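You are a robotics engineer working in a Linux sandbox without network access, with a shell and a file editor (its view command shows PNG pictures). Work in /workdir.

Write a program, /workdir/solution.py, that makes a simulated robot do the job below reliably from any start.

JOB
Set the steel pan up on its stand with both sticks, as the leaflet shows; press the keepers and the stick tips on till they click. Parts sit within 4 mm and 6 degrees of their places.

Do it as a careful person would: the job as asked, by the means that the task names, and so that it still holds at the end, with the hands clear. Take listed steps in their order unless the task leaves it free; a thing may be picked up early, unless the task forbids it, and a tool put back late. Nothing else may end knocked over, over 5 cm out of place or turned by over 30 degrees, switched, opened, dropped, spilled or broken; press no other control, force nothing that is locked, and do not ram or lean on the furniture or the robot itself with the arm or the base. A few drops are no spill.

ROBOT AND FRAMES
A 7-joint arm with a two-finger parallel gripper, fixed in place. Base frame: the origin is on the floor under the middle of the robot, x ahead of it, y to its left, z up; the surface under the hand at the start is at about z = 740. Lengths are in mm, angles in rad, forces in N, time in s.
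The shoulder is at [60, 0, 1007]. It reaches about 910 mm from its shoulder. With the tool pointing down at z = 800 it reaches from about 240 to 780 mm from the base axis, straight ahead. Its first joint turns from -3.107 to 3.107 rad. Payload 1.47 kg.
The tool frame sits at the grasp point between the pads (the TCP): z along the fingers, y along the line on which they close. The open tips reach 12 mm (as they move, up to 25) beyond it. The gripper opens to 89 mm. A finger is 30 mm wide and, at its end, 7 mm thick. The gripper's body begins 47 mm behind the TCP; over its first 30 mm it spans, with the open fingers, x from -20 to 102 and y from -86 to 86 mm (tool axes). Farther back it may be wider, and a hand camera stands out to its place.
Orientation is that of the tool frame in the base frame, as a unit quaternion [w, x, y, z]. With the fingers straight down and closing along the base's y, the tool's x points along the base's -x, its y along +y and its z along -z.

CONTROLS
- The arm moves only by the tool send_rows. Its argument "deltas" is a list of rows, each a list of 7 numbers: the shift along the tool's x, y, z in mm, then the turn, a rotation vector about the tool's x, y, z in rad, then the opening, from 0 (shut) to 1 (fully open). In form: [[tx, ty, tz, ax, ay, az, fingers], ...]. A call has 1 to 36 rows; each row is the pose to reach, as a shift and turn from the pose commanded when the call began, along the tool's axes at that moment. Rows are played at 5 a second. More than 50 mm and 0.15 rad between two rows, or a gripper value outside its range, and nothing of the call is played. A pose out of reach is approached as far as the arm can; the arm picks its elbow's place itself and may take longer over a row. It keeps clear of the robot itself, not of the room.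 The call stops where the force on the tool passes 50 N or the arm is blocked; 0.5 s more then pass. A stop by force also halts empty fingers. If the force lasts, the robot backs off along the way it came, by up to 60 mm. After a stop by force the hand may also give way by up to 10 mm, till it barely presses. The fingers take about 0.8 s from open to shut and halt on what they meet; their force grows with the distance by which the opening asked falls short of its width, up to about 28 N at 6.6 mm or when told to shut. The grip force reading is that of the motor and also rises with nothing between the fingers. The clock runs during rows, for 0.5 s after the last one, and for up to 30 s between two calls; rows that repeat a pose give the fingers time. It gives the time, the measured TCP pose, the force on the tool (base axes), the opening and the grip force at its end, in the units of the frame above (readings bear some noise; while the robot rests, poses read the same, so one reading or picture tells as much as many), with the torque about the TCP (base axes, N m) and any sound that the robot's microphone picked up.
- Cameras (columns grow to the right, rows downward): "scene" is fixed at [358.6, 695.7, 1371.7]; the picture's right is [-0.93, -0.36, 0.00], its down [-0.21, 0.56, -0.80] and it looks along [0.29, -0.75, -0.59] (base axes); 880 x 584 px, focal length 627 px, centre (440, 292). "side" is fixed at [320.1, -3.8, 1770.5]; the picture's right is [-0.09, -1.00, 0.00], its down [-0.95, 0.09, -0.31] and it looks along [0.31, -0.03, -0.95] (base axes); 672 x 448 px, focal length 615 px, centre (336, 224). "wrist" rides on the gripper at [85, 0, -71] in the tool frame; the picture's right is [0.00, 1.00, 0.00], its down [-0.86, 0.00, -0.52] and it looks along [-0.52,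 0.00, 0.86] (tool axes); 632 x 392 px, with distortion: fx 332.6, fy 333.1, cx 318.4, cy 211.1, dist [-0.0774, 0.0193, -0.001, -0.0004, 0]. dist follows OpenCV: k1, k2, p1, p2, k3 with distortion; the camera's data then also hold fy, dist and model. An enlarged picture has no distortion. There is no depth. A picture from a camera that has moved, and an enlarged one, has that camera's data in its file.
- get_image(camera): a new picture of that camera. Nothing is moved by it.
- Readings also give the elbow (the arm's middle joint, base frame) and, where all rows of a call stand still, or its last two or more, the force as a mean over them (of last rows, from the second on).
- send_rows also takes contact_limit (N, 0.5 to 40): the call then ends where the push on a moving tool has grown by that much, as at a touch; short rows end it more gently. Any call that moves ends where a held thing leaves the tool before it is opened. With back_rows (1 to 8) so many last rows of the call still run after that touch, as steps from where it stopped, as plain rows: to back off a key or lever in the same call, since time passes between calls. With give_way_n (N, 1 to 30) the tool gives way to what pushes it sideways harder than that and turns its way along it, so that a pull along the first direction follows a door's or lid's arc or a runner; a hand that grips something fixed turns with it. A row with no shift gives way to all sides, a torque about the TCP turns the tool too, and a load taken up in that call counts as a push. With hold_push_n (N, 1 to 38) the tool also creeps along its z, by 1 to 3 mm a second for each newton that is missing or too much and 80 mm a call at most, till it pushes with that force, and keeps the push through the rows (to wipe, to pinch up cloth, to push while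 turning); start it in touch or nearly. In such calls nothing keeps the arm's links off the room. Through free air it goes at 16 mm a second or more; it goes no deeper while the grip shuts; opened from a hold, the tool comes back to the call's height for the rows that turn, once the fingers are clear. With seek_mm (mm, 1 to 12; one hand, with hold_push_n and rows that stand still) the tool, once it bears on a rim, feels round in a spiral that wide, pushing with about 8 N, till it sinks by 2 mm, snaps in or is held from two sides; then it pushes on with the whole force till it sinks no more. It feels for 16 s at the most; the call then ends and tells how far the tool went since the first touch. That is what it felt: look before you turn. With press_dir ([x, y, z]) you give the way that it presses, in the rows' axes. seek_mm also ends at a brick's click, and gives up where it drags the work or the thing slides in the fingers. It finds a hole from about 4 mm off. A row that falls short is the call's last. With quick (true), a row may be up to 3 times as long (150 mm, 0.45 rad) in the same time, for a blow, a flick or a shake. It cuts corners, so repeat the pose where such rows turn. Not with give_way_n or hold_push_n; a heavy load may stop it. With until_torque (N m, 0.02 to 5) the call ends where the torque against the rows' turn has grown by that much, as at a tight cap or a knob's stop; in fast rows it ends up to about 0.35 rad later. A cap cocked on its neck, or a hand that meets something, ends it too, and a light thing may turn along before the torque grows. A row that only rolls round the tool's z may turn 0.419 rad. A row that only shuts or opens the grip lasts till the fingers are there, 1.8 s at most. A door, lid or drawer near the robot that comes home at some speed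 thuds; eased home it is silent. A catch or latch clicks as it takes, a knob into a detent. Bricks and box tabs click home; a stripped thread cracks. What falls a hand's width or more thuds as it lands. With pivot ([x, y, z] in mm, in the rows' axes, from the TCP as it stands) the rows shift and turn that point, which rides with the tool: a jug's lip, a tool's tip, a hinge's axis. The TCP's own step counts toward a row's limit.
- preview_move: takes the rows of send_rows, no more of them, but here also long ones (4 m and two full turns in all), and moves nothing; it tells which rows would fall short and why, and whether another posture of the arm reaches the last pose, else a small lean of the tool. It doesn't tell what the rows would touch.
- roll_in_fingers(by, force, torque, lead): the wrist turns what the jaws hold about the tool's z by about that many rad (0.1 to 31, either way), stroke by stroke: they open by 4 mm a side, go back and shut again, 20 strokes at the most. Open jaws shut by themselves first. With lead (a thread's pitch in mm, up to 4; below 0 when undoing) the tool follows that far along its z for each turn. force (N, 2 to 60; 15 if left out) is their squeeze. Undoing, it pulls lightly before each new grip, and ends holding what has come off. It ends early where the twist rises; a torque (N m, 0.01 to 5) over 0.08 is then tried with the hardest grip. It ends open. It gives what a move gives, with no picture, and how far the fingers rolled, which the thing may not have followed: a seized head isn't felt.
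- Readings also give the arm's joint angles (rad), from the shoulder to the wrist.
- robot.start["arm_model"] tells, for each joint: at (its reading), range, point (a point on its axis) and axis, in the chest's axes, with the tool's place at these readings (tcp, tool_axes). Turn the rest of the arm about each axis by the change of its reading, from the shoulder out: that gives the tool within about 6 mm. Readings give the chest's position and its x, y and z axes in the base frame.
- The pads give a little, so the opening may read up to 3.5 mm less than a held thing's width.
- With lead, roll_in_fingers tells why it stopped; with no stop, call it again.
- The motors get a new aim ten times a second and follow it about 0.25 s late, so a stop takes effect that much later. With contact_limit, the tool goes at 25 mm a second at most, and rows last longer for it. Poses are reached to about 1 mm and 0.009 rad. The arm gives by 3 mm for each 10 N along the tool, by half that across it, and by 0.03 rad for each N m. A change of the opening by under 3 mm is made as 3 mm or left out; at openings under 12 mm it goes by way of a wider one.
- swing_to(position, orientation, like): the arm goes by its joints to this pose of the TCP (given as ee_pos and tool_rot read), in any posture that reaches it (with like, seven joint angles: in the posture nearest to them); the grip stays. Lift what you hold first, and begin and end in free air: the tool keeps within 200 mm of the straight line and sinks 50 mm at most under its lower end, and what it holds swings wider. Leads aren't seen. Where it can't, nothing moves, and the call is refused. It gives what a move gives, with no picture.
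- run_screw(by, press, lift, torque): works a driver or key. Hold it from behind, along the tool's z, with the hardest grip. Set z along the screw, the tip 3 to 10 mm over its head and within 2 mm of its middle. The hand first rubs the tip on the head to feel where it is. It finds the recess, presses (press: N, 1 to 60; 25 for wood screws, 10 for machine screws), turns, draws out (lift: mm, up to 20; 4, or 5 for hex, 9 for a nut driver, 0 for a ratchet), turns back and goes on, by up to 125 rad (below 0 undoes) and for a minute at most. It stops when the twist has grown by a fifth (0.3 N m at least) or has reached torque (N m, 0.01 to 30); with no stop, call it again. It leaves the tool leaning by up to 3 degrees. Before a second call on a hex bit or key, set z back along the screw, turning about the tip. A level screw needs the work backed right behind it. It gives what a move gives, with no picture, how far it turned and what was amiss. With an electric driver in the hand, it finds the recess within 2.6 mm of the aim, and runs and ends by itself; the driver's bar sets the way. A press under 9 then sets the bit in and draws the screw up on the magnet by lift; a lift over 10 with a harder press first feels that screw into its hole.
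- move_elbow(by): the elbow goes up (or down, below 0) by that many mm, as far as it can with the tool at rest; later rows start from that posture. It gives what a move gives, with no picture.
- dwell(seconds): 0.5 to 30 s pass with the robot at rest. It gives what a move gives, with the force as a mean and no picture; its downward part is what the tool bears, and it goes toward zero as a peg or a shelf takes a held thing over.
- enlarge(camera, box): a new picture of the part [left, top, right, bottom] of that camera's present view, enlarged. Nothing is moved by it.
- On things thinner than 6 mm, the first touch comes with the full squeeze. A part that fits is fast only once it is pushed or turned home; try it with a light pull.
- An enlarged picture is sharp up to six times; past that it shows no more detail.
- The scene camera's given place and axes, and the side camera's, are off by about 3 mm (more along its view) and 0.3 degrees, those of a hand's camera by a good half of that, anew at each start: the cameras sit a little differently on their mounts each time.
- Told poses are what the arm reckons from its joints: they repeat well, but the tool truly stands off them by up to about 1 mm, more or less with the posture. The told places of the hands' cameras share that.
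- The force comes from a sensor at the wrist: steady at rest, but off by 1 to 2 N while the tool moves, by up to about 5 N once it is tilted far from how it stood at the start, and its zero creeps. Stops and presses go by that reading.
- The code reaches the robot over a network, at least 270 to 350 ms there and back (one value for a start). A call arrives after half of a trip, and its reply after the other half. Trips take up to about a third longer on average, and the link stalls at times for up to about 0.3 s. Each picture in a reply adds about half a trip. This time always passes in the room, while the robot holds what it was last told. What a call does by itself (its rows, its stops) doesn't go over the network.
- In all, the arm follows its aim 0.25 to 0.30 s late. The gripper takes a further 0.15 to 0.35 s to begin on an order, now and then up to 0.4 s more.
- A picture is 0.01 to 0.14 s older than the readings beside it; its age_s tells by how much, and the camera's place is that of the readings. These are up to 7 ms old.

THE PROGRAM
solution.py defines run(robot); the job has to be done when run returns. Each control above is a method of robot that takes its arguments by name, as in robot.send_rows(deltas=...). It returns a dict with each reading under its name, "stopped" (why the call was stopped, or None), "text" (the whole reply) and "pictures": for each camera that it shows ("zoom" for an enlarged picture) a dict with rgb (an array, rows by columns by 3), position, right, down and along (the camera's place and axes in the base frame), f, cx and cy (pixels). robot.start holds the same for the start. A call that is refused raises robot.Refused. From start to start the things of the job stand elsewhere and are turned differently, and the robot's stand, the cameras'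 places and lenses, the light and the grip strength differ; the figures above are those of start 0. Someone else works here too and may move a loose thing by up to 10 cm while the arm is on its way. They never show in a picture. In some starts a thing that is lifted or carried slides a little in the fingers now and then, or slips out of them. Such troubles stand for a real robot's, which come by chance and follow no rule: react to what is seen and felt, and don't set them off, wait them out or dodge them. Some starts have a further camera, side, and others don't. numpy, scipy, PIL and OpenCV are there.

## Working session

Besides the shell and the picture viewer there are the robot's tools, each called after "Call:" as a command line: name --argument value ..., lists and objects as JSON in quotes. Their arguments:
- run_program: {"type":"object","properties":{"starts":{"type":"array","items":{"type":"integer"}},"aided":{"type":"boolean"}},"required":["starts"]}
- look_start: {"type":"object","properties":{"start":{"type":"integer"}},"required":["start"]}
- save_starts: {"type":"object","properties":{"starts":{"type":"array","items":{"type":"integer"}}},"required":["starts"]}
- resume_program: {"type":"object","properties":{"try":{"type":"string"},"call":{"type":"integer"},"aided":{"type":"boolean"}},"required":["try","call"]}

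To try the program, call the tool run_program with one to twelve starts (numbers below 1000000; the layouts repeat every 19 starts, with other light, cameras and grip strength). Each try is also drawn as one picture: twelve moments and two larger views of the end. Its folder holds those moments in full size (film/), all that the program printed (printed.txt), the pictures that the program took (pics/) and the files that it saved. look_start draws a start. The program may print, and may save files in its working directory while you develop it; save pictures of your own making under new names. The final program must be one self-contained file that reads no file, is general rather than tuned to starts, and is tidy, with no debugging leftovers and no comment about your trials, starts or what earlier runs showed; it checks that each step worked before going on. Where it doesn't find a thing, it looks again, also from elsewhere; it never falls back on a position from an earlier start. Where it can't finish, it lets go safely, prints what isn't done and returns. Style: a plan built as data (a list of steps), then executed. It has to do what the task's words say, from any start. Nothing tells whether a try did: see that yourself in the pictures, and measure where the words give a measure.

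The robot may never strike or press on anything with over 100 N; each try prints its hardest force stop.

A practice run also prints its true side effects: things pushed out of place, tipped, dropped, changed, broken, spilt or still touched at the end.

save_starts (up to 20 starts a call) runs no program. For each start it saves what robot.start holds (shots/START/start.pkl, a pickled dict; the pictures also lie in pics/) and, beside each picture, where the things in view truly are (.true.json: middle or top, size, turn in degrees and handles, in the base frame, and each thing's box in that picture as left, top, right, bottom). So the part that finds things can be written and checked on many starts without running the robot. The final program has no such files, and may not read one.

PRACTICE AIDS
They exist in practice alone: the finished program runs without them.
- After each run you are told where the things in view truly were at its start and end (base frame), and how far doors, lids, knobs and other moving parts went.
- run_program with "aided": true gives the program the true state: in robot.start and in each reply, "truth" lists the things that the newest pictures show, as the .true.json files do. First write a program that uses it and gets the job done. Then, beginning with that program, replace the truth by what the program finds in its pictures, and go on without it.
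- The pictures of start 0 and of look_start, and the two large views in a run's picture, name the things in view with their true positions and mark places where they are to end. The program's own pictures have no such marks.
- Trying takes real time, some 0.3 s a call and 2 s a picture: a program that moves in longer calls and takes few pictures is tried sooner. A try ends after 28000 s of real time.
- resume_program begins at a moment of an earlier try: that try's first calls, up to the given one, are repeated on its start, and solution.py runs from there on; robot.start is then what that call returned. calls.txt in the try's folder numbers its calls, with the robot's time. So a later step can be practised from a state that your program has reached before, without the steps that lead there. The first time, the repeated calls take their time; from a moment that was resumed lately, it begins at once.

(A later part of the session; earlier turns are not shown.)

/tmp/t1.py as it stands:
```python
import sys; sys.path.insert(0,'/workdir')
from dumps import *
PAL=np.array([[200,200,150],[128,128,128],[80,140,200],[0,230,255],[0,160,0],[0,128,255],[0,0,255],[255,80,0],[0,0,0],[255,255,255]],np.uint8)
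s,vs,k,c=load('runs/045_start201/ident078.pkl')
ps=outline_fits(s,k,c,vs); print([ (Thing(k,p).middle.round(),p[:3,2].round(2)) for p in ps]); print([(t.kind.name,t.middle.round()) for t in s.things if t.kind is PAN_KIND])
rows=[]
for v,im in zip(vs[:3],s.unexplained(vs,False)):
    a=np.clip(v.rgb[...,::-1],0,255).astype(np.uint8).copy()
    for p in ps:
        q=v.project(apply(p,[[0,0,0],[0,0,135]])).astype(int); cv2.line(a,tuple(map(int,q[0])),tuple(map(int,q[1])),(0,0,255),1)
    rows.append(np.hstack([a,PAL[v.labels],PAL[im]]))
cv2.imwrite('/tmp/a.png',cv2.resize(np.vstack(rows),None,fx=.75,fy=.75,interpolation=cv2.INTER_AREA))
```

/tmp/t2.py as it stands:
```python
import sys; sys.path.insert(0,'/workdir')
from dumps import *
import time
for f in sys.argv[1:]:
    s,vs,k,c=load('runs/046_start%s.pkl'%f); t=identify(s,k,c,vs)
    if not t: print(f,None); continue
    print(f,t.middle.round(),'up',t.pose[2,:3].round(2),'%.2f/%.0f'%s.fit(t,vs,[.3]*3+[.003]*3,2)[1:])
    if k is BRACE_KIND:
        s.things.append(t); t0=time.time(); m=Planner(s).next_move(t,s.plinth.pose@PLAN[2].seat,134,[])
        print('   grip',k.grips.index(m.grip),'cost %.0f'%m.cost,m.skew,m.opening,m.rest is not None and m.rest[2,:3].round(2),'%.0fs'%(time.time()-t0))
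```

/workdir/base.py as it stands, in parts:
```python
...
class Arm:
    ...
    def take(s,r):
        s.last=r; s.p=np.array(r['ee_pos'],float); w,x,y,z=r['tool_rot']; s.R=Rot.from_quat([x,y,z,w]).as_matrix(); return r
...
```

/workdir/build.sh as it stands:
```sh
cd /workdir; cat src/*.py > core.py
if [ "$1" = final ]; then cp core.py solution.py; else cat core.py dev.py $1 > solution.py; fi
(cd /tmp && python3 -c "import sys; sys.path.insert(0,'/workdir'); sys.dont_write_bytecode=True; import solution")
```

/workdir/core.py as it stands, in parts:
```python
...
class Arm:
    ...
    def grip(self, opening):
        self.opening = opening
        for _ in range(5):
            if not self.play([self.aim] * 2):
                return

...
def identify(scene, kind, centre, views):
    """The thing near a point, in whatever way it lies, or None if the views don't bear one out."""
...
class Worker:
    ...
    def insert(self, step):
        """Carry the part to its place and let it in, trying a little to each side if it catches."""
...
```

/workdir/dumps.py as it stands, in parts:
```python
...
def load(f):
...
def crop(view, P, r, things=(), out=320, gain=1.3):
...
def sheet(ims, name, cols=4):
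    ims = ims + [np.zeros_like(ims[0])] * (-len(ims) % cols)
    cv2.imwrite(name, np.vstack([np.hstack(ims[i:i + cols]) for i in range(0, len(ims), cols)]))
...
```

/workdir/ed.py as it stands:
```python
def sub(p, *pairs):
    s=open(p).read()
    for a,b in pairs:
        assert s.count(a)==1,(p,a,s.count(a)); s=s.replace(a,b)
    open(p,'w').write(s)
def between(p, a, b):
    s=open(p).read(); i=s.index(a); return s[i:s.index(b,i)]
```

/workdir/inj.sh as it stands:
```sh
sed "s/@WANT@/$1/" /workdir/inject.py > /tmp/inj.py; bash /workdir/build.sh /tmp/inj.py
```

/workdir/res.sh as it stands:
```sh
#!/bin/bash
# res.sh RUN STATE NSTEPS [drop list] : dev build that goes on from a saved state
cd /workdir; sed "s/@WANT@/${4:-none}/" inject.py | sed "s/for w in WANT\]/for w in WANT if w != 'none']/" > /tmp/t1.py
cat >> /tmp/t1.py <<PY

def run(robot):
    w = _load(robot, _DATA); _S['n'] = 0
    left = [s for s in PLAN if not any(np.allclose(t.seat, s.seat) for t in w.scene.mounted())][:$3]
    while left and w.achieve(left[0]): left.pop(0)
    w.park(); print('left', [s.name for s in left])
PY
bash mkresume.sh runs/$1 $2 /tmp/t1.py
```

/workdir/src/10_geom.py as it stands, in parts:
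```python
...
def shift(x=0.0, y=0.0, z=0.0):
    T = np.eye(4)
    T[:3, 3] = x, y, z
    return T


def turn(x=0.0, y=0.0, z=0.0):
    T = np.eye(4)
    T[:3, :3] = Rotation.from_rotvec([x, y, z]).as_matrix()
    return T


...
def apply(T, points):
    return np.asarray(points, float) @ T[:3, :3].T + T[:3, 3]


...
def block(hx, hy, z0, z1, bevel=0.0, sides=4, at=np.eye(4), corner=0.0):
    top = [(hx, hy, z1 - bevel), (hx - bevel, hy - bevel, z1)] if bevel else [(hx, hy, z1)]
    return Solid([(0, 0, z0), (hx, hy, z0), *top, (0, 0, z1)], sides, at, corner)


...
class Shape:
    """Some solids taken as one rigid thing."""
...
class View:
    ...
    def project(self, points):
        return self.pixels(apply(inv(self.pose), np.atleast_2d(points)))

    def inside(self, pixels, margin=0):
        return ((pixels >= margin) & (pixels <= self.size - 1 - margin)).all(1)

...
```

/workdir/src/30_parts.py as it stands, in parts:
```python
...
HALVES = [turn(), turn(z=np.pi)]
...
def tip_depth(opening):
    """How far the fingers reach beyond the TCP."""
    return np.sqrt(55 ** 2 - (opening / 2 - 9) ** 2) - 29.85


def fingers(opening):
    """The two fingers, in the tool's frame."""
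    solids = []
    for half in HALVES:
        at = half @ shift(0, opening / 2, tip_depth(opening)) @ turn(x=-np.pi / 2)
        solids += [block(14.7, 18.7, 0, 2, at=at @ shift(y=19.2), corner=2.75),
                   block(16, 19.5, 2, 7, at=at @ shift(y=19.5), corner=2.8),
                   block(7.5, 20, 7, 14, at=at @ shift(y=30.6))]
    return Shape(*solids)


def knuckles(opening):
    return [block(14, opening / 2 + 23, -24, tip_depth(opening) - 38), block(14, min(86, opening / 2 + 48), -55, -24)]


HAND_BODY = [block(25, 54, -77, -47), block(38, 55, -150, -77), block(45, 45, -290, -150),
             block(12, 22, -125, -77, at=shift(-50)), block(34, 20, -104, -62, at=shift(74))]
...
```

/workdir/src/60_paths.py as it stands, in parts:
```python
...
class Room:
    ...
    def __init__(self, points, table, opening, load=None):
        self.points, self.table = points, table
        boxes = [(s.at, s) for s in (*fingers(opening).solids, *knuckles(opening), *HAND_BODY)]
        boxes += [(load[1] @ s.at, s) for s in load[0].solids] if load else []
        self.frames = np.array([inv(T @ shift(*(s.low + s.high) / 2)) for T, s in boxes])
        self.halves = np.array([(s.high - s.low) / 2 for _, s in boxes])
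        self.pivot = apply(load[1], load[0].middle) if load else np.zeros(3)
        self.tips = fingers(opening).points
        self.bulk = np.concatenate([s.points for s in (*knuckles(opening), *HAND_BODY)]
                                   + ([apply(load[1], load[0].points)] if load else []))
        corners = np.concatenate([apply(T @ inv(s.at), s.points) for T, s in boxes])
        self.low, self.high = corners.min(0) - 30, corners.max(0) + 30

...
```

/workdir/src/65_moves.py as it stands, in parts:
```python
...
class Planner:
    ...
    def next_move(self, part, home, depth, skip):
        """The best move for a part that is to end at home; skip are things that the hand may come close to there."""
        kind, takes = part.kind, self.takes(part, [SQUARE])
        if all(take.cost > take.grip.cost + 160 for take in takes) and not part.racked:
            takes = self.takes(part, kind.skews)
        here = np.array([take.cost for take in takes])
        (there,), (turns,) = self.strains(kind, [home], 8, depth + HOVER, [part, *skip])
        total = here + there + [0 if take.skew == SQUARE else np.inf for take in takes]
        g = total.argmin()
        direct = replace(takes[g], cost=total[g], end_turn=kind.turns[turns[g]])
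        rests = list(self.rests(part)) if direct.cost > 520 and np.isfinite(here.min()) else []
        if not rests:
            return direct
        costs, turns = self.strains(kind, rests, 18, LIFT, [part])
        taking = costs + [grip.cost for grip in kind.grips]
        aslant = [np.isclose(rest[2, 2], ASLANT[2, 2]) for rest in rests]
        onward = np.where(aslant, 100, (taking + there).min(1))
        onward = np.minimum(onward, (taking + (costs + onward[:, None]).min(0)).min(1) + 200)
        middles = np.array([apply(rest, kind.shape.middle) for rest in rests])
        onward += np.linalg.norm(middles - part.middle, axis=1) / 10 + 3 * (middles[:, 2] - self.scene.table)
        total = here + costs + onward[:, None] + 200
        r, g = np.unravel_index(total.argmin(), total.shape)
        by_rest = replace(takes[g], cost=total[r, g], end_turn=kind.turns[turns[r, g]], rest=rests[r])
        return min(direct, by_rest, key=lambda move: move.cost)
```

```bash
cd /workdir; python3 - <<'E'
from ed import *
sub('src/30_parts.py',(between('src/30_parts.py','def fingers(','def knuckles'),
'''def fingers(opening, filled=False):
    """The two fingers in the tool's frame: pad, plate and rib, each filled in up to the pad's face if so asked."""
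    solids = []
    for half in HALVES:
        at = half @ shift(0, opening / 2, tip_depth(opening)) @ turn(x=-np.pi / 2)
        solids += [block(14.7, 18.7, 0, 2, at=at @ shift(y=19.2), corner=2.75),
                   block(16, 19.5, 0 if filled else 2, 7, at=at @ shift(y=19.5), corner=2.8),
                   block(7.5, 20, 0 if filled else 7, 14, at=at @ shift(y=30.6))]
    return Shape(*solids)


'''))
sub('src/60_paths.py',("(*fingers(opening).solids, *knuckles(opening), *HAND_BODY)]","(*fingers(opening, True).solids, *knuckles(opening), *HAND_BODY)]"))
E
bash build.sh; export OMP_NUM_THREADS=1; python3 /tmp/t2.py 210/ident041 213/ident030  214/ident034 217/ident042; for s in 210 213 214 217; do n=$(grep -n "the brace has left" runs/046_start$s/log.txt | head -1 | cut -d: -f1); tail -n +$n runs/046_start$s/log.txt | grep "^STATE.*perform" | head -1; done; cat mkresume.sh; time python3 t_plan.py 20 21 22 23 24 25 | tail -12 | cut -c1-200
```

```text
210/ident041 [660.   2. 747.] up [ 0.   -0.02  1.  ] 0.91/345
   grip 0 cost 196 Skew(yaw=0.0, roll=0.0, back=0.0) 33 False 0s
213/ident030 [667. -21. 746.] up [0. 0. 1.] 0.93/413
   grip 0 cost 377 Skew(yaw=0.0, roll=0.0, back=7) 33 [0. 0. 1.] 3s
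214/ident034 [677. -32. 759.] up [-0.    0.74  0.68] 0.96/262
   grip 0 cost 448 Skew(yaw=0.0, roll=0.4363323129985824, back=7) 44 [0. 0. 1.] 4s
217/ident042 [658. -24. 771.] up [-0.09  1.   -0.01] 0.95/345
   grip 6 cost 667 Skew(yaw=0.0, roll=0.0, back=0.0) 30 [0.   0.82 0.57] 3s
STATE 107 perform
STATE 84 perform
STATE 84 perform
STATE 119 perform
#!/bin/bash
# mkresume.sh runs/xxx N test.py : dev build with state N embedded as _DATA, test.py defines run()
cd /workdir
python3 - "$1" "$2" <<'PY' > /tmp/state.py
import sys,base64
d=open('%s/state%03d.pkl'%(sys.argv[1],int(sys.argv[2])),'rb').read()
print("import base64,zlib\n_DATA=zlib.decompress(base64.b64decode(%r))"%base64.b64encode(__import__('zlib').compress(d)).decode())
PY
cat /tmp/state.py $3 > /tmp/extra.py; bash build.sh /tmp/extra.py
20 13s ost 34/577/545|ost 34/555/375 b0.2|ace 0/580/330|pan 34/437/475|per 3/459/640|per 3/459/415|ick 78/433/625|ick 34/514/250|tip 6/428/605|tip 6/515/230
21 14s ost 33/579/485|ost 34/553/350|ace 0/571/265|pan 78/423/555|per 3/425/675|per 3/555/370|ick 78/482/530|ick 34/513/260|tip 6/466/560|tip 6/511/290
22 16s ost 34/433/695|ost 34/599/350 b0.3|ace 0/589/335|pan 78/417/660|per 3/420/635|per 3/601/340|ick 34/461/595|ick 34/568/230|tip 6/456/510|tip 6/527/280
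23 16s ost 34/559/500|ost 34/594/370 b0.3|ace 0/585/265|pan 34/353/520|per 3/425/600|per 3/582/375|ick 103/452/605|ick 34/568/215|tip 6/452/560|tip 6/543/220
24 16s ost 34/483/670|ost 34/590/360|ace 0/609/240|pan 34/452/445|per 3/483/640|per 3/535/365|ick 78/454/615|ick 34/553/230|tip 6/457/560|tip 6/498/210
25 15s ost 34/629/540|ost 34/578/385 b0.2|ace 0/611/290|pan 34/474/495|per 3/491/715|per 3/510/440|ick 78/472/645|ick 34/534/275|tip 6/453/555|tip 6/535/245
real	2m2.887s
user	2m1.750s
sys	0m1.069s
```

```bash
cd /workdir; python3 - <<'E'
from ed import *
sub('src/65_moves.py',("        if all(take.cost > take.grip.cost + 160 for take in takes) and not part.racked:\n",
"        best = min(takes, key=lambda take: take.cost)\n        if best.cost > best.grip.cost + 130 and not part.racked:\n"))
E
bash build.sh; OMP_NUM_THREADS=1 python3 /tmp/t2.py 210/ident041; ./res.sh 046_start217 119 1
```

```text
210/ident041 [660.   2. 747.] up [ 0.   -0.02  1.  ] 0.91/345
   grip 0 cost 397 Skew(yaw=0.0, roll=0.0, back=7) 33 [0. 0. 1.] 4s
```

Call:
resume_program --try "046_start217" --call 119 --aided true

```text
start 217: the program ran to its end; ended at 511 s after 70 calls; force stops 0; side effects: none; picture: runs/047_start217/film.png
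truly, at the start (base frame, mm): steel pan plinth middle [590.0, -17.0, 766.0], turned -91.0 degrees; yellow fork post middle [737.0, 394.0, 835.0], turned -102.0 degrees; pan stick middle [711.0, 272.0, 819.0], turned -102.0 degrees; yellow fork post middle [725.0, 336.0, 835.0], turned -102.0 degrees; pan stick middle [699.0, 218.0, 819.0], turned -102.0 degrees; green brace middle [739.0, -21.0, 746.0], turned -103.0 degrees; steel pan middle [603.0, -299.0, 791.0], turned 4.0 degrees; black keeper middle [544.0, 276.0, 748.0], turned -59.0 degrees; orange stick tip middle [686.0, 157.0, 750.0], turned -71.0 degrees; black keeper middle [609.0, 339.0, 748.0], turned -65.0 degrees; orange stick tip middle [514.0, 187.0, 750.0], turned -115.0 degrees
truly, at the end (base frame, mm): 
left []
```

```bash
cd /workdir; ./res.sh 046_start214 84 1
```

```text
(no output)
```

Call:
resume_program --try "046_start214" --call 84 --aided true

```text
start 214: the program ran to its end; ended at 483 s after 101 calls; force stops 0; side effects: none; picture: runs/048_start214/film.png
truly, at the start (base frame, mm): steel pan plinth middle [608.0, -30.0, 766.0], turned -84.0 degrees; yellow fork post middle [711.0, 364.0, 835.0], turned -88.0 degrees; pan stick middle [716.0, 239.0, 819.0], turned -88.0 degrees; yellow fork post middle [714.0, 304.0, 835.0], turned -88.0 degrees; pan stick middle [719.0, 184.0, 819.0], turned -88.0 degrees; green brace middle [731.0, -17.0, 746.0], turned -89.0 degrees; steel pan middle [640.0, -335.0, 791.0], turned 4.0 degrees; black keeper middle [535.0, 395.0, 748.0], turned -107.0 degrees; orange stick tip middle [523.0, 176.0, 750.0], turned -116.0 degrees; black keeper middle [499.0, 329.0, 748.0], turned -75.0 degrees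; orange stick tip middle [499.0, 109.0, 750.0], turned -108.0 degrees
truly, at the end (base frame, mm): steel pan plinth middle [608.0, -30.0, 766.0], turned -84.0 degrees; yellow fork post middle [597.0, 81.0, 843.0], turned -84.0 degrees; pan stick middle [716.0, 239.0, 819.0], turned -88.0 degrees; yellow fork post middle [620.0, -141.0, 843.0], turned -84.0 degrees; pan stick middle [719.0, 184.0, 819.0], turned -88.0 degrees; green brace middle [608.0, -30.0, 798.0], turned 96.0 degrees; steel pan middle [640.0, -335.0, 791.0], turned 4.0 degrees; black keeper middle [535.0, 395.0, 748.0], turned -107.0 degrees; orange stick tip middle [523.0, 176.0, 750.0], turned -116.0 degrees; black keeper middle [499.0, 329.0, 748.0], turned -75.0 degrees; orange stick tip middle [499.0, 109.0, 750.0], turned -108.0 degrees
brace: the fingers closed to 0.0 mm on the brace
left []
```

```bash
cd /workdir; ./res.sh 046_start213 84 1
```

```text
(no output)
```

Call:
resume_program --try "046_start213" --call 84 --aided true

```text
start 213: the program ran to its end; ended at 426 s after 79 calls; force stops 0; side effects: none; picture: runs/049_start213/film.png
truly, at the start (base frame, mm): steel pan plinth middle [581.0, -33.0, 766.0], turned -100.0 degrees; yellow fork post middle [776.0, 337.0, 835.0], turned -103.0 degrees; pan stick middle [746.0, 215.0, 819.0], turned -103.0 degrees; yellow fork post middle [762.0, 278.0, 835.0], turned -103.0 degrees; pan stick middle [734.0, 162.0, 819.0], turned -103.0 degrees; green brace middle [725.0, -39.0, 746.0], turned -98.0 degrees; steel pan middle [558.0, -340.0, 791.0], turned -9.0 degrees; black keeper middle [642.0, 362.0, 748.0], turned -93.0 degrees; orange stick tip middle [543.0, 192.0, 750.0], turned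 -75.0 degrees; black keeper middle [549.0, 258.0, 748.0], turned -103.0 degrees; orange stick tip middle [633.0, 177.0, 750.0], turned -91.0 degrees; post holder middle [755.0, 249.0, 758.0], turned -103.0 degrees
truly, at the end (base frame, mm): steel pan plinth middle [581.0, -33.0, 766.0], turned -100.0 degrees; yellow fork post middle [601.0, 77.0, 843.0], turned -100.0 degrees; pan stick middle [746.0, 215.0, 819.0], turned -103.0 degrees; yellow fork post middle [561.0, -143.0, 843.0], turned -100.0 degrees; pan stick middle [734.0, 162.0, 819.0], turned -103.0 degrees; green brace middle [581.0, -33.0, 798.0], turned -100.0 degrees; steel pan middle [558.0, -340.0, 791.0], turned -9.0 degrees; black keeper middle [642.0, 362.0, 748.0], turned -93.0 degrees; orange stick tip middle [543.0, 192.0, 750.0], turned -75.0 degrees; black keeper middle [549.0, 258.0, 748.0], turned -103.0 degrees; orange stick tip middle [633.0, 177.0, 750.0], turned -91.0 degrees
brace: the brace is not where it was
left []
```

```bash
cd /workdir; for r in 047_start217 048_start214 049_start213; do echo == $r; grep "IDENT\|TRUTH\|chose\|TROUBLE in perf\|SHORT\|SITS\|thud\|HELD\|DRAWN\|brace NO" runs/$r/log.txt | cut -c1-190; done; tail -4 runs/047_start217/log.txt | cut -c1-200
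```

```text
== 047_start217
  IDENT [4, 5, 6, 7] brace near [635. -36. 769.] -> (array([657.5, -23.9, 771.2]), 'up', array([-0.09,  1.  , -0.01]), 'z axis', array([ 0.44, -0.9 , -0.01])) 2.3s 0.96/362 0.95/356 0.40/-96
  TRUTH [([657.0, -24.0, 771.0], 89)]
  chose grip 6 cost 668 open 30 [659. -23. 793.] tilt 5 cam -0.1 j [0.  1.  0.5] over 0 -> REST up [0. 1. 1.] [ 411. -104.  779.] tilt 35 cam +0.0 j [0.4 1.1 1.2] over 0
  HELD 15 brace 1.00/41 1.00/36 1.00/41 
  IDENT [16, 17, 18, 19] brace near [ 400. -109.  759.] -> (array([ 406. , -104.7,  746. ]), 'up', array([0., 0., 1.]), 'z axis', array([-0., -0.,  1.])) 1.8s 0.88/390 0.49/-8 0.58/6 0.24/-8
  TRUTH [([405.0, -104.0, 746.0], 180)]
  chose grip 0 cost 89 open 42 [ 419. -126.  771.] tilt 27 cam +0.5 j [1.2 0.3 1.9] over 0 -> seat [591. -41. 822.] tilt 27 cam +0.5 j [0.6 0.9 2.1] over 0
  HELD 22 brace 1.00/126 1.00/122 1.00/126 
  HELD 23 brace 0.99/124 0.98/126 0.99/124 
  SHORT -0.1
  SITS brace True [-0.8  1.6  1.7] [-0.   0.4 -0.3]
== 048_start214
  IDENT [4, 5, 6, 7] brace near [672. -47. 793.] -> (array([676.8, -32.1, 758.9]), 'up', array([-0.  ,  0.73,  0.69]), 'z axis', array([0.72, 0.07, 0.69])) 2.4s 0.94/305 0.68/94 0.51/1 0.07/
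  TRUTH [([677.0, -32.0, 758.0], 45)]
  chose grip 0 cost 457 SKEW 0 25 7 open 44 [693. -54. 786.] tilt 31 cam +0.3 j [0.4 1.5 1.4] over 0 -> REST up [0. 0. 1.] [ 460. -165.  772.] tilt 27 cam +0.5 j [0.9 0.6 2.1] over 0
  TROUBLE in perform the fingers closed to 0.0 mm on the brace
  IDENT [18, 19, 20, 21] brace near [673.  59. 862.] -> (array([693.9, -29.5, 746. ]), 'up', array([-0.,  0.,  1.]), 'z axis', array([0., 0., 1.])) 2.4s 0.90/283 0.65/29 0.40/-68 0.24/-172 0
  TRUTH [([694.0, -29.0, 746.0], 0)]
  chose grip 0 cost 376 SKEW 0 0 4 open 33 [692.  -6. 774.] tilt 27 cam +0.5 j [0.5 1.1 2.1] over 0 -> REST up [0. 0. 1.] [ 460. -165.  772.] tilt 27 cam +0.5 j [0.9 0.6 2.1] over 0
  HELD 24 brace 0.89/103 0.99/118 0.89/103 
  IDENT [25, 26, 27, 28] brace near [ 460. -140.  748.] -> (array([ 460.2, -140.4,  746. ]), 'up', array([ 0., -0.,  1.]), 'z axis', array([-0., -0.,  1.])) 2.3s 0.96/444 0.53/29 0.45/-59 0.
  TRUTH [([460.0, -140.0, 746.0], 0)]
  chose grip 0 cost 77 open 42 [ 460. -165.  771.] tilt 27 cam +0.5 j [0.9 0.6 2.1] over 0 -> seat [612. -55. 822.] tilt 27 cam +0.5 j [0.6 0.9 1.9] over 0
  HELD 31 brace 0.97/119 0.97/125 0.97/119 
  HELD 32 brace 0.97/123 0.98/128 0.97/123 
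  SHORT -0.5
  SITS brace True [-1.   0.5  2.8] [-0.   0.2 -0.1]
== 049_start213
  IDENT [4, 5, 6, 7] brace near [661. -34. 783.] -> (array([666.8, -21. , 746. ]), 'up', array([0., 0., 1.]), 'z axis', array([-0.,  0.,  1.])) 1.9s 0.94/418 0.59/47 0.68/122 0.21/-207 0.10/
  TRUTH [([668.0, -22.0, 746.0], 0)]
  chose grip 0 cost 378 SKEW 0 0 7 open 33 [671.   0. 777.] tilt 27 cam +0.5 j [0.6 0.9 1.9] over 0 -> REST up [0. 0. 1.] [ 728. -103.  772.] tilt 27 cam +0.5 j [0.6 0.9 1.7] over 0
  DRAWN [25.  0.  0.]
  HELD 10 brace 1.00/121 1.00/120 1.00/121 
  IDENT [11, 12, 13, 14] brace near [ 715. -126.  744.] -> (array([ 714.2, -125.5,  746. ]), 'up', array([ 0., -0.,  1.]), 'z axis', array([0., 0., 1.])) 2.4s 0.92/436 0.60/59 0.53/-33 0.33/
  TRUTH [([715.0, -126.0, 746.0], 0)]
  chose grip 0 cost 15 open 42 [ 727. -104.  771.] tilt 27 cam +0.5 j [0.6 0.9 1.7] over 0 -> seat [585.  -9. 822.] tilt 27 cam +0.5 j [0.6 0.9 2. ] over 0
  see [16] brace NO [ 2.9 -1.7  0. ] [-0.  -0.   0.4] sup 0.06 col -1.00 at [ 714.7 -125.8  739.6]
  TROUBLE in perform the brace is not where it was
  IDENT [20, 21, 22, 23] brace near [ 727. -172.  770.] -> (array([ 734.9, -169.6,  746. ]), 'up', array([ 0., -0.,  1.]), 'z axis', array([0., 0., 1.])) 2.5s 0.95/421 0.56/-12 0.35/-115 0.1
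  TRUTH [([736.0, -170.0, 746.0], 0)]
  chose grip 0 cost 75 open 42 [ 746. -147.  771.] tilt 27 cam +0.5 j [0.6 1.  1.7] over 0 -> seat [585.  -8. 822.] tilt 27 cam +0.5 j [0.6 0.9 2. ] over 0
  HELD 26 brace 0.98/121 0.99/119 0.98/121 
  HELD 27 brace 1.00/131 1.00/131 1.00/131 
  SHORT -0.5
  SITS brace True [-1.4 -0.4  2.1] [-0.   0.3 -0.2]
  mv 508s [490.5, 0.0, 1080.3] F [-0.1, -0.1, 0.4] M [0.01, 0.03, 0.0] w 31.9 0.0 j [-0.6  0.5  0.5  0.9 -0.4]  
  err [0.5 0.  0.3] [ 0.39 -0.23 -0.14]
  mv 511s [489.9, 0.4, 1079.9] F [-0.5, -0.4, 0.4] M [0.04, -0.02, 0.02] w 88.8 0.0 j [-0.6  0.5  0.5  0.9 -0.4]  
  err [-0.2  0.4 -0.2] [ 0.27 -0.16 -0.1 ]
```

View /workdir/runs/047_start217/film.png

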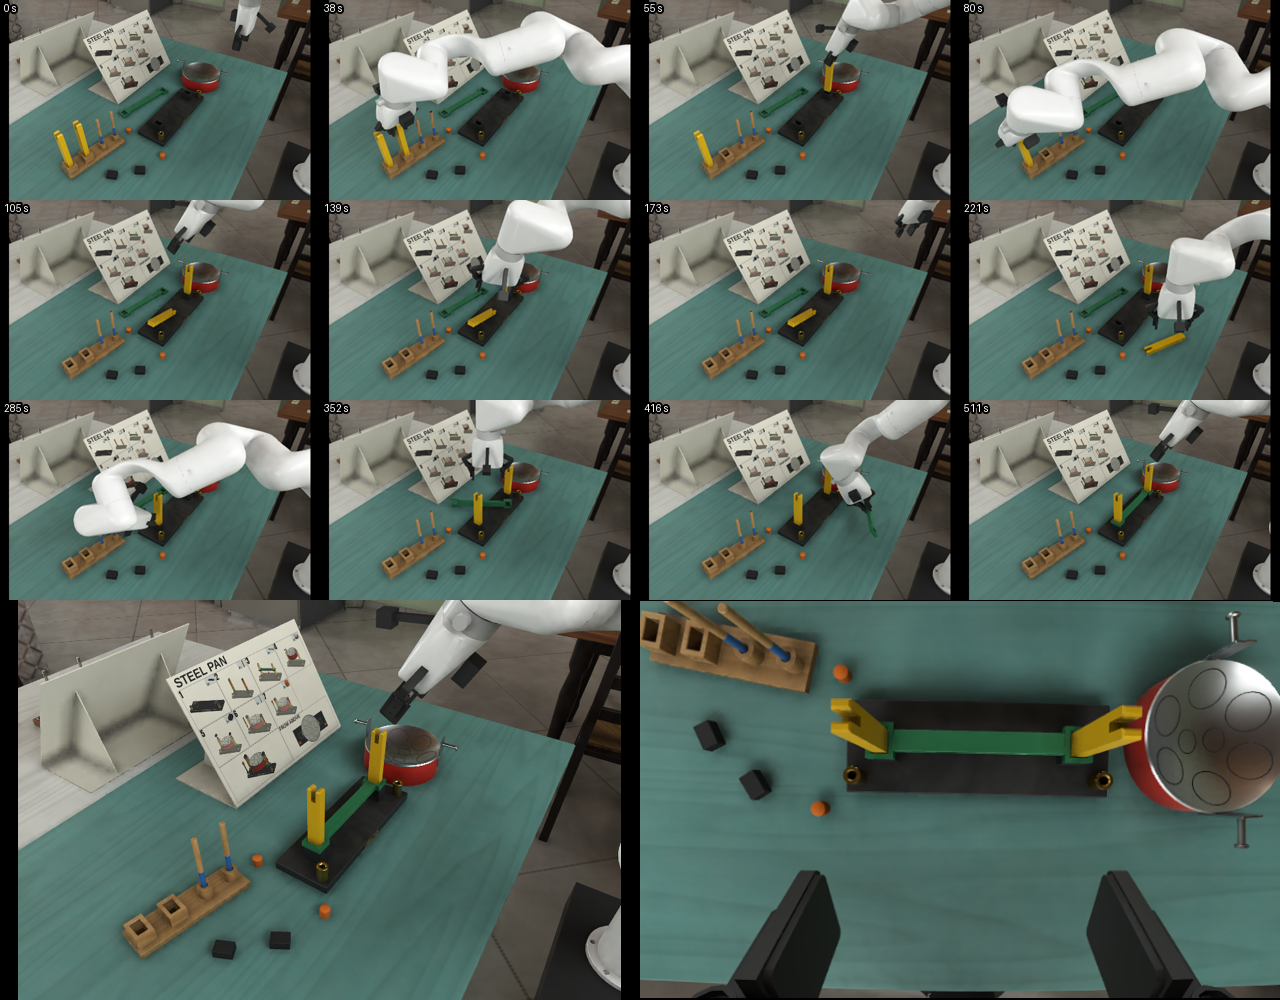

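```bash
cd /workdir; cat > /tmp/t3.py <<'E'
import sys; sys.path.insert(0,'/workdir')
from dumps import *
ims=[]
for f in ('047_start217/ident016','048_start214/ident025'):
    s,vs,k,c=load('runs/%s.pkl'%f); t=identify(s,k,c,vs)
    o=[(np.linalg.norm(v.pose[:3,3]-apply(t.pose,[x,0,6])),i,x) for i,v in enumerate(vs) for x in (112,-112) if v.inside(v.project(apply(t.pose,[x,0,6])),35).all()]
    ims+=[crop(vs[i],apply(t.pose,[x*.93,0,6]),36,gain=1.8) for _,i,x in (sorted(o)*2)[:4]]
sheet(ims,'/tmp/a.png')
E
OMP_NUM_THREADS=1 python3 /tmp/t3.py; cat runs/04[4-6]*/log.txt | grep -A1 "IDENT.*brace" | grep TRUTH | cut -c1-60 | sort | uniq -c | sort -k5 | head -20
```

```text
      2   TRUTH []
      1   TRUTH [([668.0, -22.0, 746.0], 0)]
      1   TRUTH [([682.0, -30.0, 746.0], 0)]
      1   TRUTH [([732.0, -1.0, 746.0], 0)]
      1   TRUTH [([750.0, -38.0, 746.0], 0)]
      1   TRUTH [([758.0, -32.0, 746.0], 0)]
      2   TRUTH [([660.0, 2.0, 746.0], 0)]
      4   TRUTH [([677.0, -32.0, 758.0], 45)]
      1   TRUTH [([661.0, -52.0, 763.0], 9)]
      2   TRUTH [([657.0, -24.0, 771.0], 89)]
```

View /tmp/a.png

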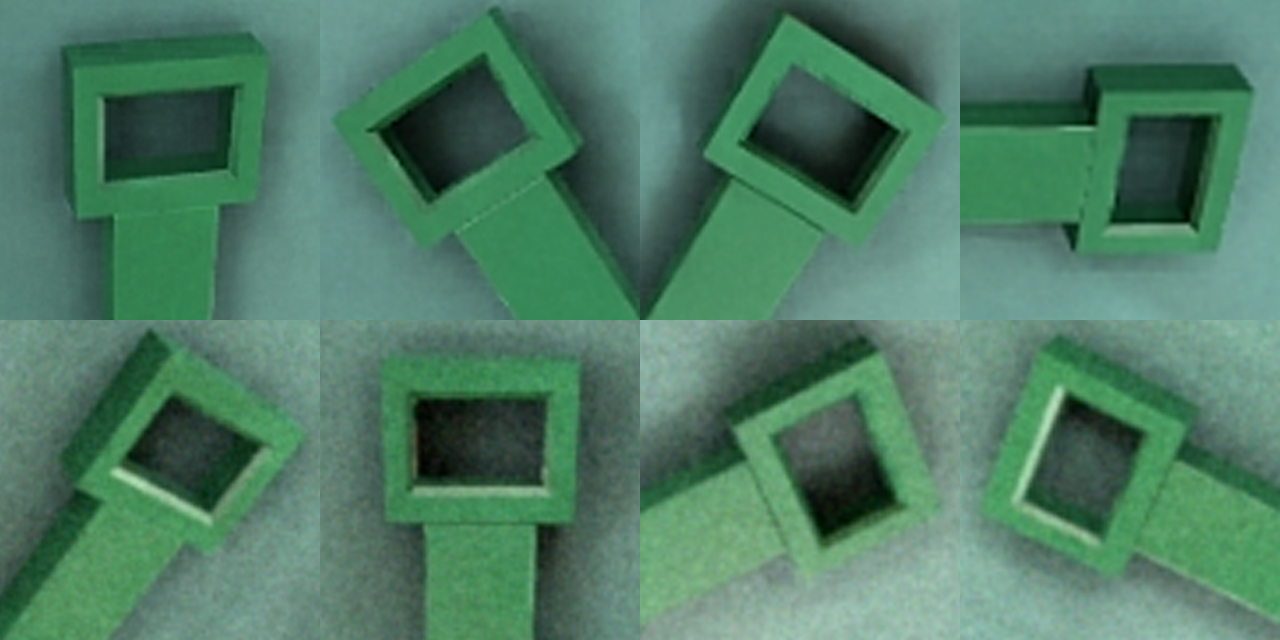

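```bash
cd /workdir; grep -l "the pan has left" runs/*/log.txt | tr '\n' ' '; bash inj.sh "brace,pan"; rm -rf /tmp/src_050; cp -r src /tmp/src_050
```

```text
runs/012_start2/log.txt runs/016_start3/log.txt runs/042_start90/log.txt 
```

Call:
run_program --starts '[220,221,222,223,224,225]' --aided true

```text
start 220: the program ran to its end; ended at 620 s after 259 calls; force stops 0; side effects: none; picture: runs/050_start220/film.png
truly, at the start (base frame, mm): steel pan plinth middle [594.0, -37.0, 766.0], turned -85.0 degrees; yellow fork post middle [729.0, 348.0, 835.0], turned -89.0 degrees; pan stick middle [732.0, 223.0, 819.0], turned -89.0 degrees; yellow fork post middle [730.0, 288.0, 835.0], turned -89.0 degrees; pan stick middle [734.0, 168.0, 819.0], turned -89.0 degrees; green brace middle [731.0, -56.0, 746.0], turned -97.0 degrees; steel pan middle [617.0, -357.0, 791.0], turned -11.0 degrees; black keeper middle [543.0, 277.0, 748.0], turned -95.0 degrees; orange stick tip middle [599.0, 287.0, 750.0], turned -56.0 degrees; black keeper middle [649.0, 344.0, 748.0], turned -48.0 degrees; orange stick tip middle [592.0, 225.0, 750.0], turned -60.0 degrees; post holder middle [731.0, 258.0, 758.0], turned -89.0 degrees
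truly, at the end (base frame, mm): steel pan plinth middle [594.0, -37.0, 766.0], turned -85.0 degrees; yellow fork post middle [585.0, 75.0, 843.0], turned -85.0 degrees; pan stick middle [544.0, 108.0, 827.0], turned -130.0 degrees; yellow fork post middle [604.0, -148.0, 843.0], turned -85.0 degrees; pan stick middle [568.0, -187.0, 827.0], turned -85.0 degrees; green brace middle [594.0, -37.0, 798.0], turned 95.0 degrees; steel pan middle [594.0, -37.0, 869.0], turned 95.0 degrees; black keeper middle [585.0, 75.0, 923.0], turned -86.0 degrees; orange stick tip middle [544.0, 108.0, 890.0], turned -111.0 degrees; black keeper middle [604.0, -148.0, 923.0], turned -85.0 degrees; orange stick tip middle [568.0, -187.0, 889.0], turned 170.0 degrees
(let go at [650. -43. 975.] )
brace: the brace has left the fingers
(let go at [ 464. -338.  903.] )
pan: the pan has left the fingers
Done.

start 221: the program ran to its end; ended at 1168 s after 474 calls; force stops 0; side effects: none; picture: runs/050_start221/film.png
truly, at the start (base frame, mm): steel pan plinth middle [584.0, -65.0, 766.0], turned -89.0 degrees; yellow fork post middle [691.0, 318.0, 835.0], turned -87.0 degrees; pan stick middle [698.0, 193.0, 819.0], turned -87.0 degrees; yellow fork post middle [694.0, 258.0, 835.0], turned -87.0 degrees; pan stick middle [701.0, 138.0, 819.0], turned -87.0 degrees; green brace middle [715.0, -40.0, 746.0], turned -89.0 degrees; steel pan middle [562.0, -388.0, 791.0], turned 17.0 degrees; black keeper middle [483.0, 243.0, 748.0], turned -125.0 degrees; orange stick tip middle [593.0, 261.0, 750.0], turned -83.0 degrees; black keeper middle [540.0, 183.0, 748.0], turned -84.0 degrees; orange stick tip middle [609.0, 204.0, 750.0], turned -58.0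 degrees
truly, at the end (base frame, mm): steel pan plinth middle [584.0, -65.0, 766.0], turned -89.0 degrees; yellow fork post middle [583.0, 46.0, 843.0], turned -90.0 degrees; pan stick middle [698.0, 193.0, 819.0], turned -87.0 degrees; yellow fork post middle [585.0, -178.0, 843.0], turned -90.0 degrees; pan stick middle [701.0, 138.0, 819.0], turned -87.0 degrees; green brace middle [692.0, -43.0, 746.0], turned -86.0 degrees; steel pan middle [562.0, -388.0, 791.0], turned 17.0 degrees; black keeper middle [483.0, 243.0, 748.0], turned -125.0 degrees; orange stick tip middle [593.0, 261.0, 750.0], turned -83.0 degrees; black keeper middle [540.0, 183.0, 748.0], turned -84.0 degrees; orange stick tip middle [609.0, 204.0, 750.0], turned -58.0 degrees
(let go at [672. -68. 912.] )
brace: the brace has left the fingers
brace: the brace is not where it was
brace: the brace is not where it was
brace: the brace is not where it was
brace: the brace is not where it was
brace: the brace is not where it was
brace: the brace is not where it was
brace: the fingers closed to 0.0 mm on the brace
brace: the fingers closed to 0.0 mm on the brace
brace: the brace is not where it was
brace: the brace is not where it was
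brace: the fingers closed to 0.0 mm on the brace
brace: the brace is not where it was
brace: the fingers closed to 0.0 mm on the brace
Not done: brace, pan, right keeper, left keeper, right stick, left stick, right stick tip, left stick tip

start 222: the program ran to its end; ended at 668 s after 267 calls; force stops 0; side effects: none; picture: runs/050_start222/film.png
truly, at the start (base frame, mm): steel pan plinth middle [587.0, -62.0, 766.0], turned -109.0 degrees; yellow fork post middle [721.0, 369.0, 835.0], turned -100.0 degrees; pan stick middle [700.0, 246.0, 819.0], turned -100.0 degrees; yellow fork post middle [711.0, 310.0, 835.0], turned -100.0 degrees; pan stick middle [691.0, 192.0, 819.0], turned -100.0 degrees; green brace middle [754.0, -86.0, 746.0], turned -94.0 degrees; steel pan middle [636.0, -376.0, 791.0], turned -8.0 degrees; black keeper middle [503.0, 346.0, 748.0], turned -119.0 degrees; orange stick tip middle [515.0, 282.0, 750.0], turned -109.0 degrees; black keeper middle [559.0, 222.0, 748.0], turned -62.0 degrees; orange stick tip middle [614.0, 212.0, 750.0], turned -67.0 degrees
truly, at the end (base frame, mm): steel pan plinth middle [587.0, -62.0, 766.0], turned -109.0 degrees; yellow fork post middle [625.0, 44.0, 843.0], turned -109.0 degrees; pan stick middle [600.0, 90.0, 827.0], turned -170.0 degrees; yellow fork post middle [550.0, -168.0, 843.0], turned -109.0 degrees; pan stick middle [502.0, -189.0, 827.0], turned -109.0 degrees; green brace middle [588.0, -62.0, 798.0], turned 71.0 degrees; steel pan middle [588.0, -62.0, 869.0], turned 71.0 degrees; black keeper middle [625.0, 44.0, 923.0], turned -109.0 degrees; orange stick tip middle [600.0, 90.0, 889.0], turned 157.0 degrees; black keeper middle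 [550.0, -168.0, 923.0], turned 71.0 degrees; orange stick tip middle [502.0, -189.0, 889.0], turned -70.0 degrees
(let go at [741. -89. 899.] )
brace: the brace has left the fingers
(let go at [ 373. -211. 1058.] )
pan: the pan has left the fingers
Done.

start 223: the program ran to its end; ended at 873 s after 341 calls; force stops 0; side effects: none; picture: runs/050_start223/film.png
truly, at the start (base frame, mm): steel pan plinth middle [577.0, -26.0, 766.0], turned -93.0 degrees; yellow fork post middle [710.0, 392.0, 835.0], turned -94.0 degrees; pan stick middle [701.0, 267.0, 819.0], turned -94.0 degrees; yellow fork post middle [706.0, 332.0, 835.0], turned -94.0 degrees; pan stick middle [698.0, 212.0, 819.0], turned -94.0 degrees; green brace middle [757.0, -75.0, 746.0], turned -121.0 degrees; steel pan middle [603.0, -374.0, 791.0], turned -1.0 degrees; black keeper middle [628.0, 356.0, 748.0], turned -89.0 degrees; orange stick tip middle [482.0, 205.0, 750.0], turned -83.0 degrees; black keeper middle [627.0, 301.0, 748.0], turned -119.0 degrees; orange stick tip middle [524.0, 225.0, 750.0], turned -95.0 degrees
truly, at the end (base frame, mm): steel pan plinth middle [578.0, -26.0, 766.0], turned -93.0 degrees; yellow fork post middle [584.0, 85.0, 843.0], turned -93.0 degrees; pan stick middle [548.0, 123.0, 827.0], turned -153.0 degrees; yellow fork post middle [572.0, -138.0, 843.0], turned -93.0 degrees; pan stick middle [531.0, -172.0, 827.0], turned -111.0 degrees; green brace middle [578.0, -27.0, 798.0], turned -93.0 degrees; steel pan middle [578.0, -25.0, 869.0], turned 87.0 degrees; black keeper middle [572.0, -138.0, 923.0], turned 87.0 degrees; orange stick tip middle [531.0, -172.0, 890.0], turned -102.0 degrees; black keeper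 middle [584.0, 85.0, 923.0], turned -94.0 degrees; orange stick tip middle [548.0, 124.0, 890.0], turned 172.0 degrees
(let go at [578.  -3. 975.] )
brace: the brace has left the fingers
brace: the brace has left the fingers
(let go at [ 414. -155.  971.] )
pan: the pan has left the fingers
pan: the pose is out of reach
pan: the pose is out of reach
Done.

start 224: the program ran to its end; ended at 1256 s after 442 calls; force stops 0; side effects: none; picture: runs/050_start224/film.png
truly, at the start (base frame, mm): steel pan plinth middle [605.0, -34.0, 766.0], turned -98.0 degrees; yellow fork post middle [718.0, 389.0, 835.0], turned -93.0 degrees; pan stick middle [713.0, 264.0, 819.0], turned -93.0 degrees; yellow fork post middle [716.0, 329.0, 835.0], turned -93.0 degrees; pan stick middle [710.0, 209.0, 819.0], turned -93.0 degrees; green brace middle [752.0, -21.0, 746.0], turned -91.0 degrees; steel pan middle [622.0, -390.0, 791.0], turned -30.0 degrees; black keeper middle [540.0, 353.0, 748.0], turned -84.0 degrees; orange stick tip middle [650.0, 243.0, 750.0], turned -96.0 degrees; black keeper middle [510.0, 182.0, 748.0], turned -82.0 degrees; orange stick tip middle [592.0, 186.0, 750.0], turned -126.0 degrees
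truly, at the end (base frame, mm): steel pan plinth middle [605.0, -34.0, 766.0], turned -98.0 degrees; yellow fork post middle [620.0, 78.0, 843.0], turned -98.0 degrees; pan stick middle [713.0, 264.0, 819.0], turned -93.0 degrees; yellow fork post middle [590.0, -145.0, 843.0], turned -98.0 degrees; pan stick middle [710.0, 209.0, 819.0], turned -93.0 degrees; green brace middle [605.0, -34.0, 798.0], turned 82.0 degrees; steel pan middle [605.0, -33.0, 869.0], turned 82.0 degrees; black keeper middle [590.0, -145.0, 923.0], turned -97.0 degrees; orange stick tip middle [650.0, 243.0, 750.0], turned -96.0 degrees; black keeper middle [521.0, -36.0, 748.0], turned 145.0 degrees; orange stick tip middle [592.0, 186.0, 750.0], turned -126.0 degrees
(let go at [670. -35. 974.] )
brace: the brace has left the fingers
(let go at [ 443. -353.  904.] )
pan: the pan has left the fingers
right keeper: the keeper has left the fingers
right keeper: the keeper has left the fingers
left keeper: the keeper can't be taken where it lies
left keeper: the keeper can't be taken where it lies
left keeper: the keeper can't be taken where it lies
Not done: left keeper, right stick, left stick, right stick tip, left stick tip

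start 225: the program ran to its end; ended at 774 s after 321 calls; force stops 0; side effects: none; picture: runs/050_start225/film.png
truly, at the start (base frame, mm): steel pan plinth middle [603.0, -14.0, 766.0], turned -84.0 degrees; yellow fork post middle [684.0, 400.0, 835.0], turned -92.0 degrees; pan stick middle [679.0, 275.0, 819.0], turned -92.0 degrees; yellow fork post middle [682.0, 340.0, 835.0], turned -92.0 degrees; pan stick middle [677.0, 220.0, 819.0], turned -92.0 degrees; green brace middle [721.0, -62.0, 746.0], turned -90.0 degrees; steel pan middle [662.0, -372.0, 791.0], turned 22.0 degrees; black keeper middle [568.0, 371.0, 748.0], turned -111.0 degrees; orange stick tip middle [712.0, 167.0, 750.0], turned -70.0 degrees; black keeper middle [517.0, 206.0, 748.0], turned -107.0 degrees; orange stick tip middle [574.0, 223.0, 750.0], turned -88.0 degrees; post holder middle [681.0, 310.0, 758.0], turned -92.0 degrees
truly, at the end (base frame, mm): steel pan plinth middle [603.0, -14.0, 766.0], turned -84.0 degrees; yellow fork post middle [592.0, 98.0, 843.0], turned -84.0 degrees; pan stick middle [550.0, 129.0, 827.0], turned -145.0 degrees; yellow fork post middle [614.0, -125.0, 843.0], turned -84.0 degrees; pan stick middle [580.0, -165.0, 827.0], turned -99.0 degrees; green brace middle [603.0, -13.0, 798.0], turned -84.0 degrees; steel pan middle [604.0, -15.0, 869.0], turned 96.0 degrees; black keeper middle [592.0, 98.0, 923.0], turned -84.0 degrees; orange stick tip middle [550.0, 129.0, 890.0], turned -66.0 degrees; black keeper middle [614.0, -125.0, 923.0], turned 96.0 degrees; orange stick tip middle [580.0, -165.0, 889.0], turned -167.0 degrees
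(let go at [662. -63. 975.] )
brace: the brace has left the fingers
pan: the pan has left the fingers
(let go at [ 483. -347.  903.] )
pan: the pan has left the fingers
right stick tip: the stick tip has left the fingers
Done.
```

```bash
cd /workdir; L=runs/050_start221/log.txt; n=$(grep -n "the brace has left" $L | head -1 | cut -d: -f1); tail -n +$n $L | grep "IDENT\|TRUTH\|chose\|TROUBLE in perf\|see.*brace" | head -14 | cut -c1-260; echo; L=runs/050_start224/log.txt; n=$(grep -n "the keeper has left" $L | head -1 | cut -d: -f1); sed -n "$((n-8)),\$p" $L | grep "IDENT.*array\|TRUTH\|chose\|TROUBLE in perf\|left the tool\|route.*\]\] gap" | grep -v "route \[\[[0-9, -]*\]\] gap\|TRUTH" | head -22 | cut -c1-220
```

```text
  TROUBLE in perform the brace has left the fingers
  IDENT [21, 22, 23, 24] brace near [672.  43. 849.] -> (array([692. , -43.1, 759.9]), 'up', array([0.01, 0.76, 0.65]), 'z axis', array([0.76, 0.06, 0.65])) 2.5s 0.74/63 0.28/-172 0.37/-105 0.16/-200 0.13/-176 0.25/-137 0.13/-257 0.26/-133 0.76/66
  TRUTH [([692.0, -43.0, 746.0], 0)]
  chose grip 0 cost 440 SKEW 0 45 7 open 55 [699. -69. 789.] tilt 18 cam +0.3 j [0.4 0.9 1.4] over 0 -> REST up [0. 0. 1.] [ 430. -165.  772.] tilt 27 cam +0.5 j [1.  0.5 2.1] over 0
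  see [30] brace OK [-3.9  3.7  4.1] [ 0.   0.5 -0.4] sup 0.62 col 0.89 at [690.7 -40.5 755.6]
  see [31] brace NO [0.4 0.9 1.2] [ 0.  -0.3  0.3] sup 0.51 col -1.00 at [690.7 -40.5 755.6]
  TROUBLE in perform the brace is not where it was
  IDENT [35, 36, 37, 38] brace near [672.  44. 849.] -> (array([692. , -43.1, 760.2]), 'up', array([-0.01,  0.77,  0.64]), 'z axis', array([0.77, 0.07, 0.64])) 2.5s 0.72/48 0.36/-139 0.17/-202 0.18/-141 0.23/-237 0.24/-115 0.10/-172 0.09/-241 0.74/54
  TRUTH [([692.0, -43.0, 746.0], 0)]
  chose grip 2 cost 456 SKEW 0 45 0 open 52 [695. -44. 781.] tilt 9 cam +0.1 j [0.2 1.  1.4] over 0 -> REST up [0. 0. 1.] [ 430. -140.  770.] tilt 10 cam +0.2 j [0.4 0.4 1.6] over 0
  see [44] brace OK [-2.5  1.9  2.3] [ 0.  -0.2  0.2] sup 0.59 col 0.90 at [688.  -41.3 756. ]
  see [45] brace NO [0.1 2.2 2.6] [ 0.  -0.1  0.1] sup 0.50 col -1.00 at [688.  -41.3 756. ]
  TROUBLE in perform the brace is not where it was
  IDENT [49, 50, 51, 52] brace near [672.  42. 849.] -> (array([691.8, -44.3, 759.8]), 'up', array([-0.01, -0.76, -0.65]), 'z axis', array([-0.76, -0.07, -0.65])) 2.4s 0.77/78 0.28/-159 0.22/-223 0.14/-211 0.18/-139 0.23/-128 0.09/-265 0.12/-215 0.79/89

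  route [[502, 141, 833], [494, 100, 856], [486, 58, 880], [478, 17, 904], [470, -25, 928], [462, -66, 951], [454, -107, 975], [589, -144, 975]] gap 16
  mv 372s [459.2, -83.3, 961.5] F [0.5, 0.4, 0.0] M [-0.06, 0.06, 0.01] w 0.0 23.0 j [-0.9  0.6  0.2  1.1  1.1] stopped in row 26: the held thing left the tool; the commanded pose is now the measured one ['heard: thud']
  TROUBLE in perform the keeper has left the fingers
  route [[496, -149, 1041], [533, -215, 1061], [570, -280, 1080]] gap 30
  route [[506, 84, 1080], [521, 167, 1080], [652, 216, 823]] gap 25
  route [[652, 215, 920], [653, 220, 920], [653, 225, 920], [653, 230, 920], [654, 235, 920], [654, 240, 920], [654, 240, 875]] gap 18
  route [[654, 239, 935], [656, 231, 935], [658, 223, 935], [661, 215, 935], [663, 206, 935], [665, 198, 935], [667, 190, 935], [669, 181, 935], [671, 173, 935], [673, 165, 935]] gap 18
  route [[664, 184, 935], [655, 203, 935], [626, 194, 862]] gap 22
  route [[560, 171, 954], [599, 113, 954], [638, 56, 954], [676, -1, 954], [715, -58, 954], [754, -116, 954], [754, -116, 934]] gap 22
  route [[756, -117, 934], [758, -118, 935], [760, -118, 936], [762, -119, 937], [763, -120, 937]] gap 30
  route [[625, -96, 982], [633, -96, 982], [641, -97, 982], [648, -97, 982], [656, -97, 982], [663, -97, 982], [671, -98, 982], [678, -98, 982], [686, -98, 982], [693, -98, 982], [763, -109, 936]] gap 28
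  route [[761, -110, 936], [759, -110, 935], [757, -110, 934]] gap 30
  route [[765, -74, 925], [774, -39, 916], [782, -3, 906]] gap 30
  route [[784, -4, 907], [785, -5, 907], [787, -6, 908], [788, -7, 908], [790, -8, 909]] gap 30
  route [[649, -6, 954], [657, -5, 954], [665, -4, 954], [673, -4, 954], [681, -3, 954], [689, -2, 954], [696, -1, 954], [704, 0, 954], [712, 1, 954], [720, 1, 954], [790, 2, 909]] gap 20
  route [[788, 2, 908], [786, 2, 908], [785, 2, 907]] gap 28
  route [[785, 2, 927], [738, 114, 927], [692, 226, 927], [645, 338, 927], [598, 450, 927], [552, 562, 927], [552, 562, 857]] gap 29
  route [[551, 562, 857], [551, 561, 857], [550, 560, 857], [550, 560, 857], [549, 559, 857], [549, 559, 805]] gap 16
  route [[504, 507, 844], [500, 505, 844], [497, 503, 844], [494, 501, 844], [491, 499, 844], [487, 498, 844], [484, 496, 844], [481, 494, 844], [478, 492, 844], [474, 490, 844], [519, 544, 844]] gap 27
  route [[531, 547, 831], [543, 548, 818], [555, 550, 805]] gap 21
  route [[497, 477, 886], [438, 403, 968], [380, 330, 1050]] gap 30
  route [[435, 165, 1065], [490, 0, 1080]] gap 30
```

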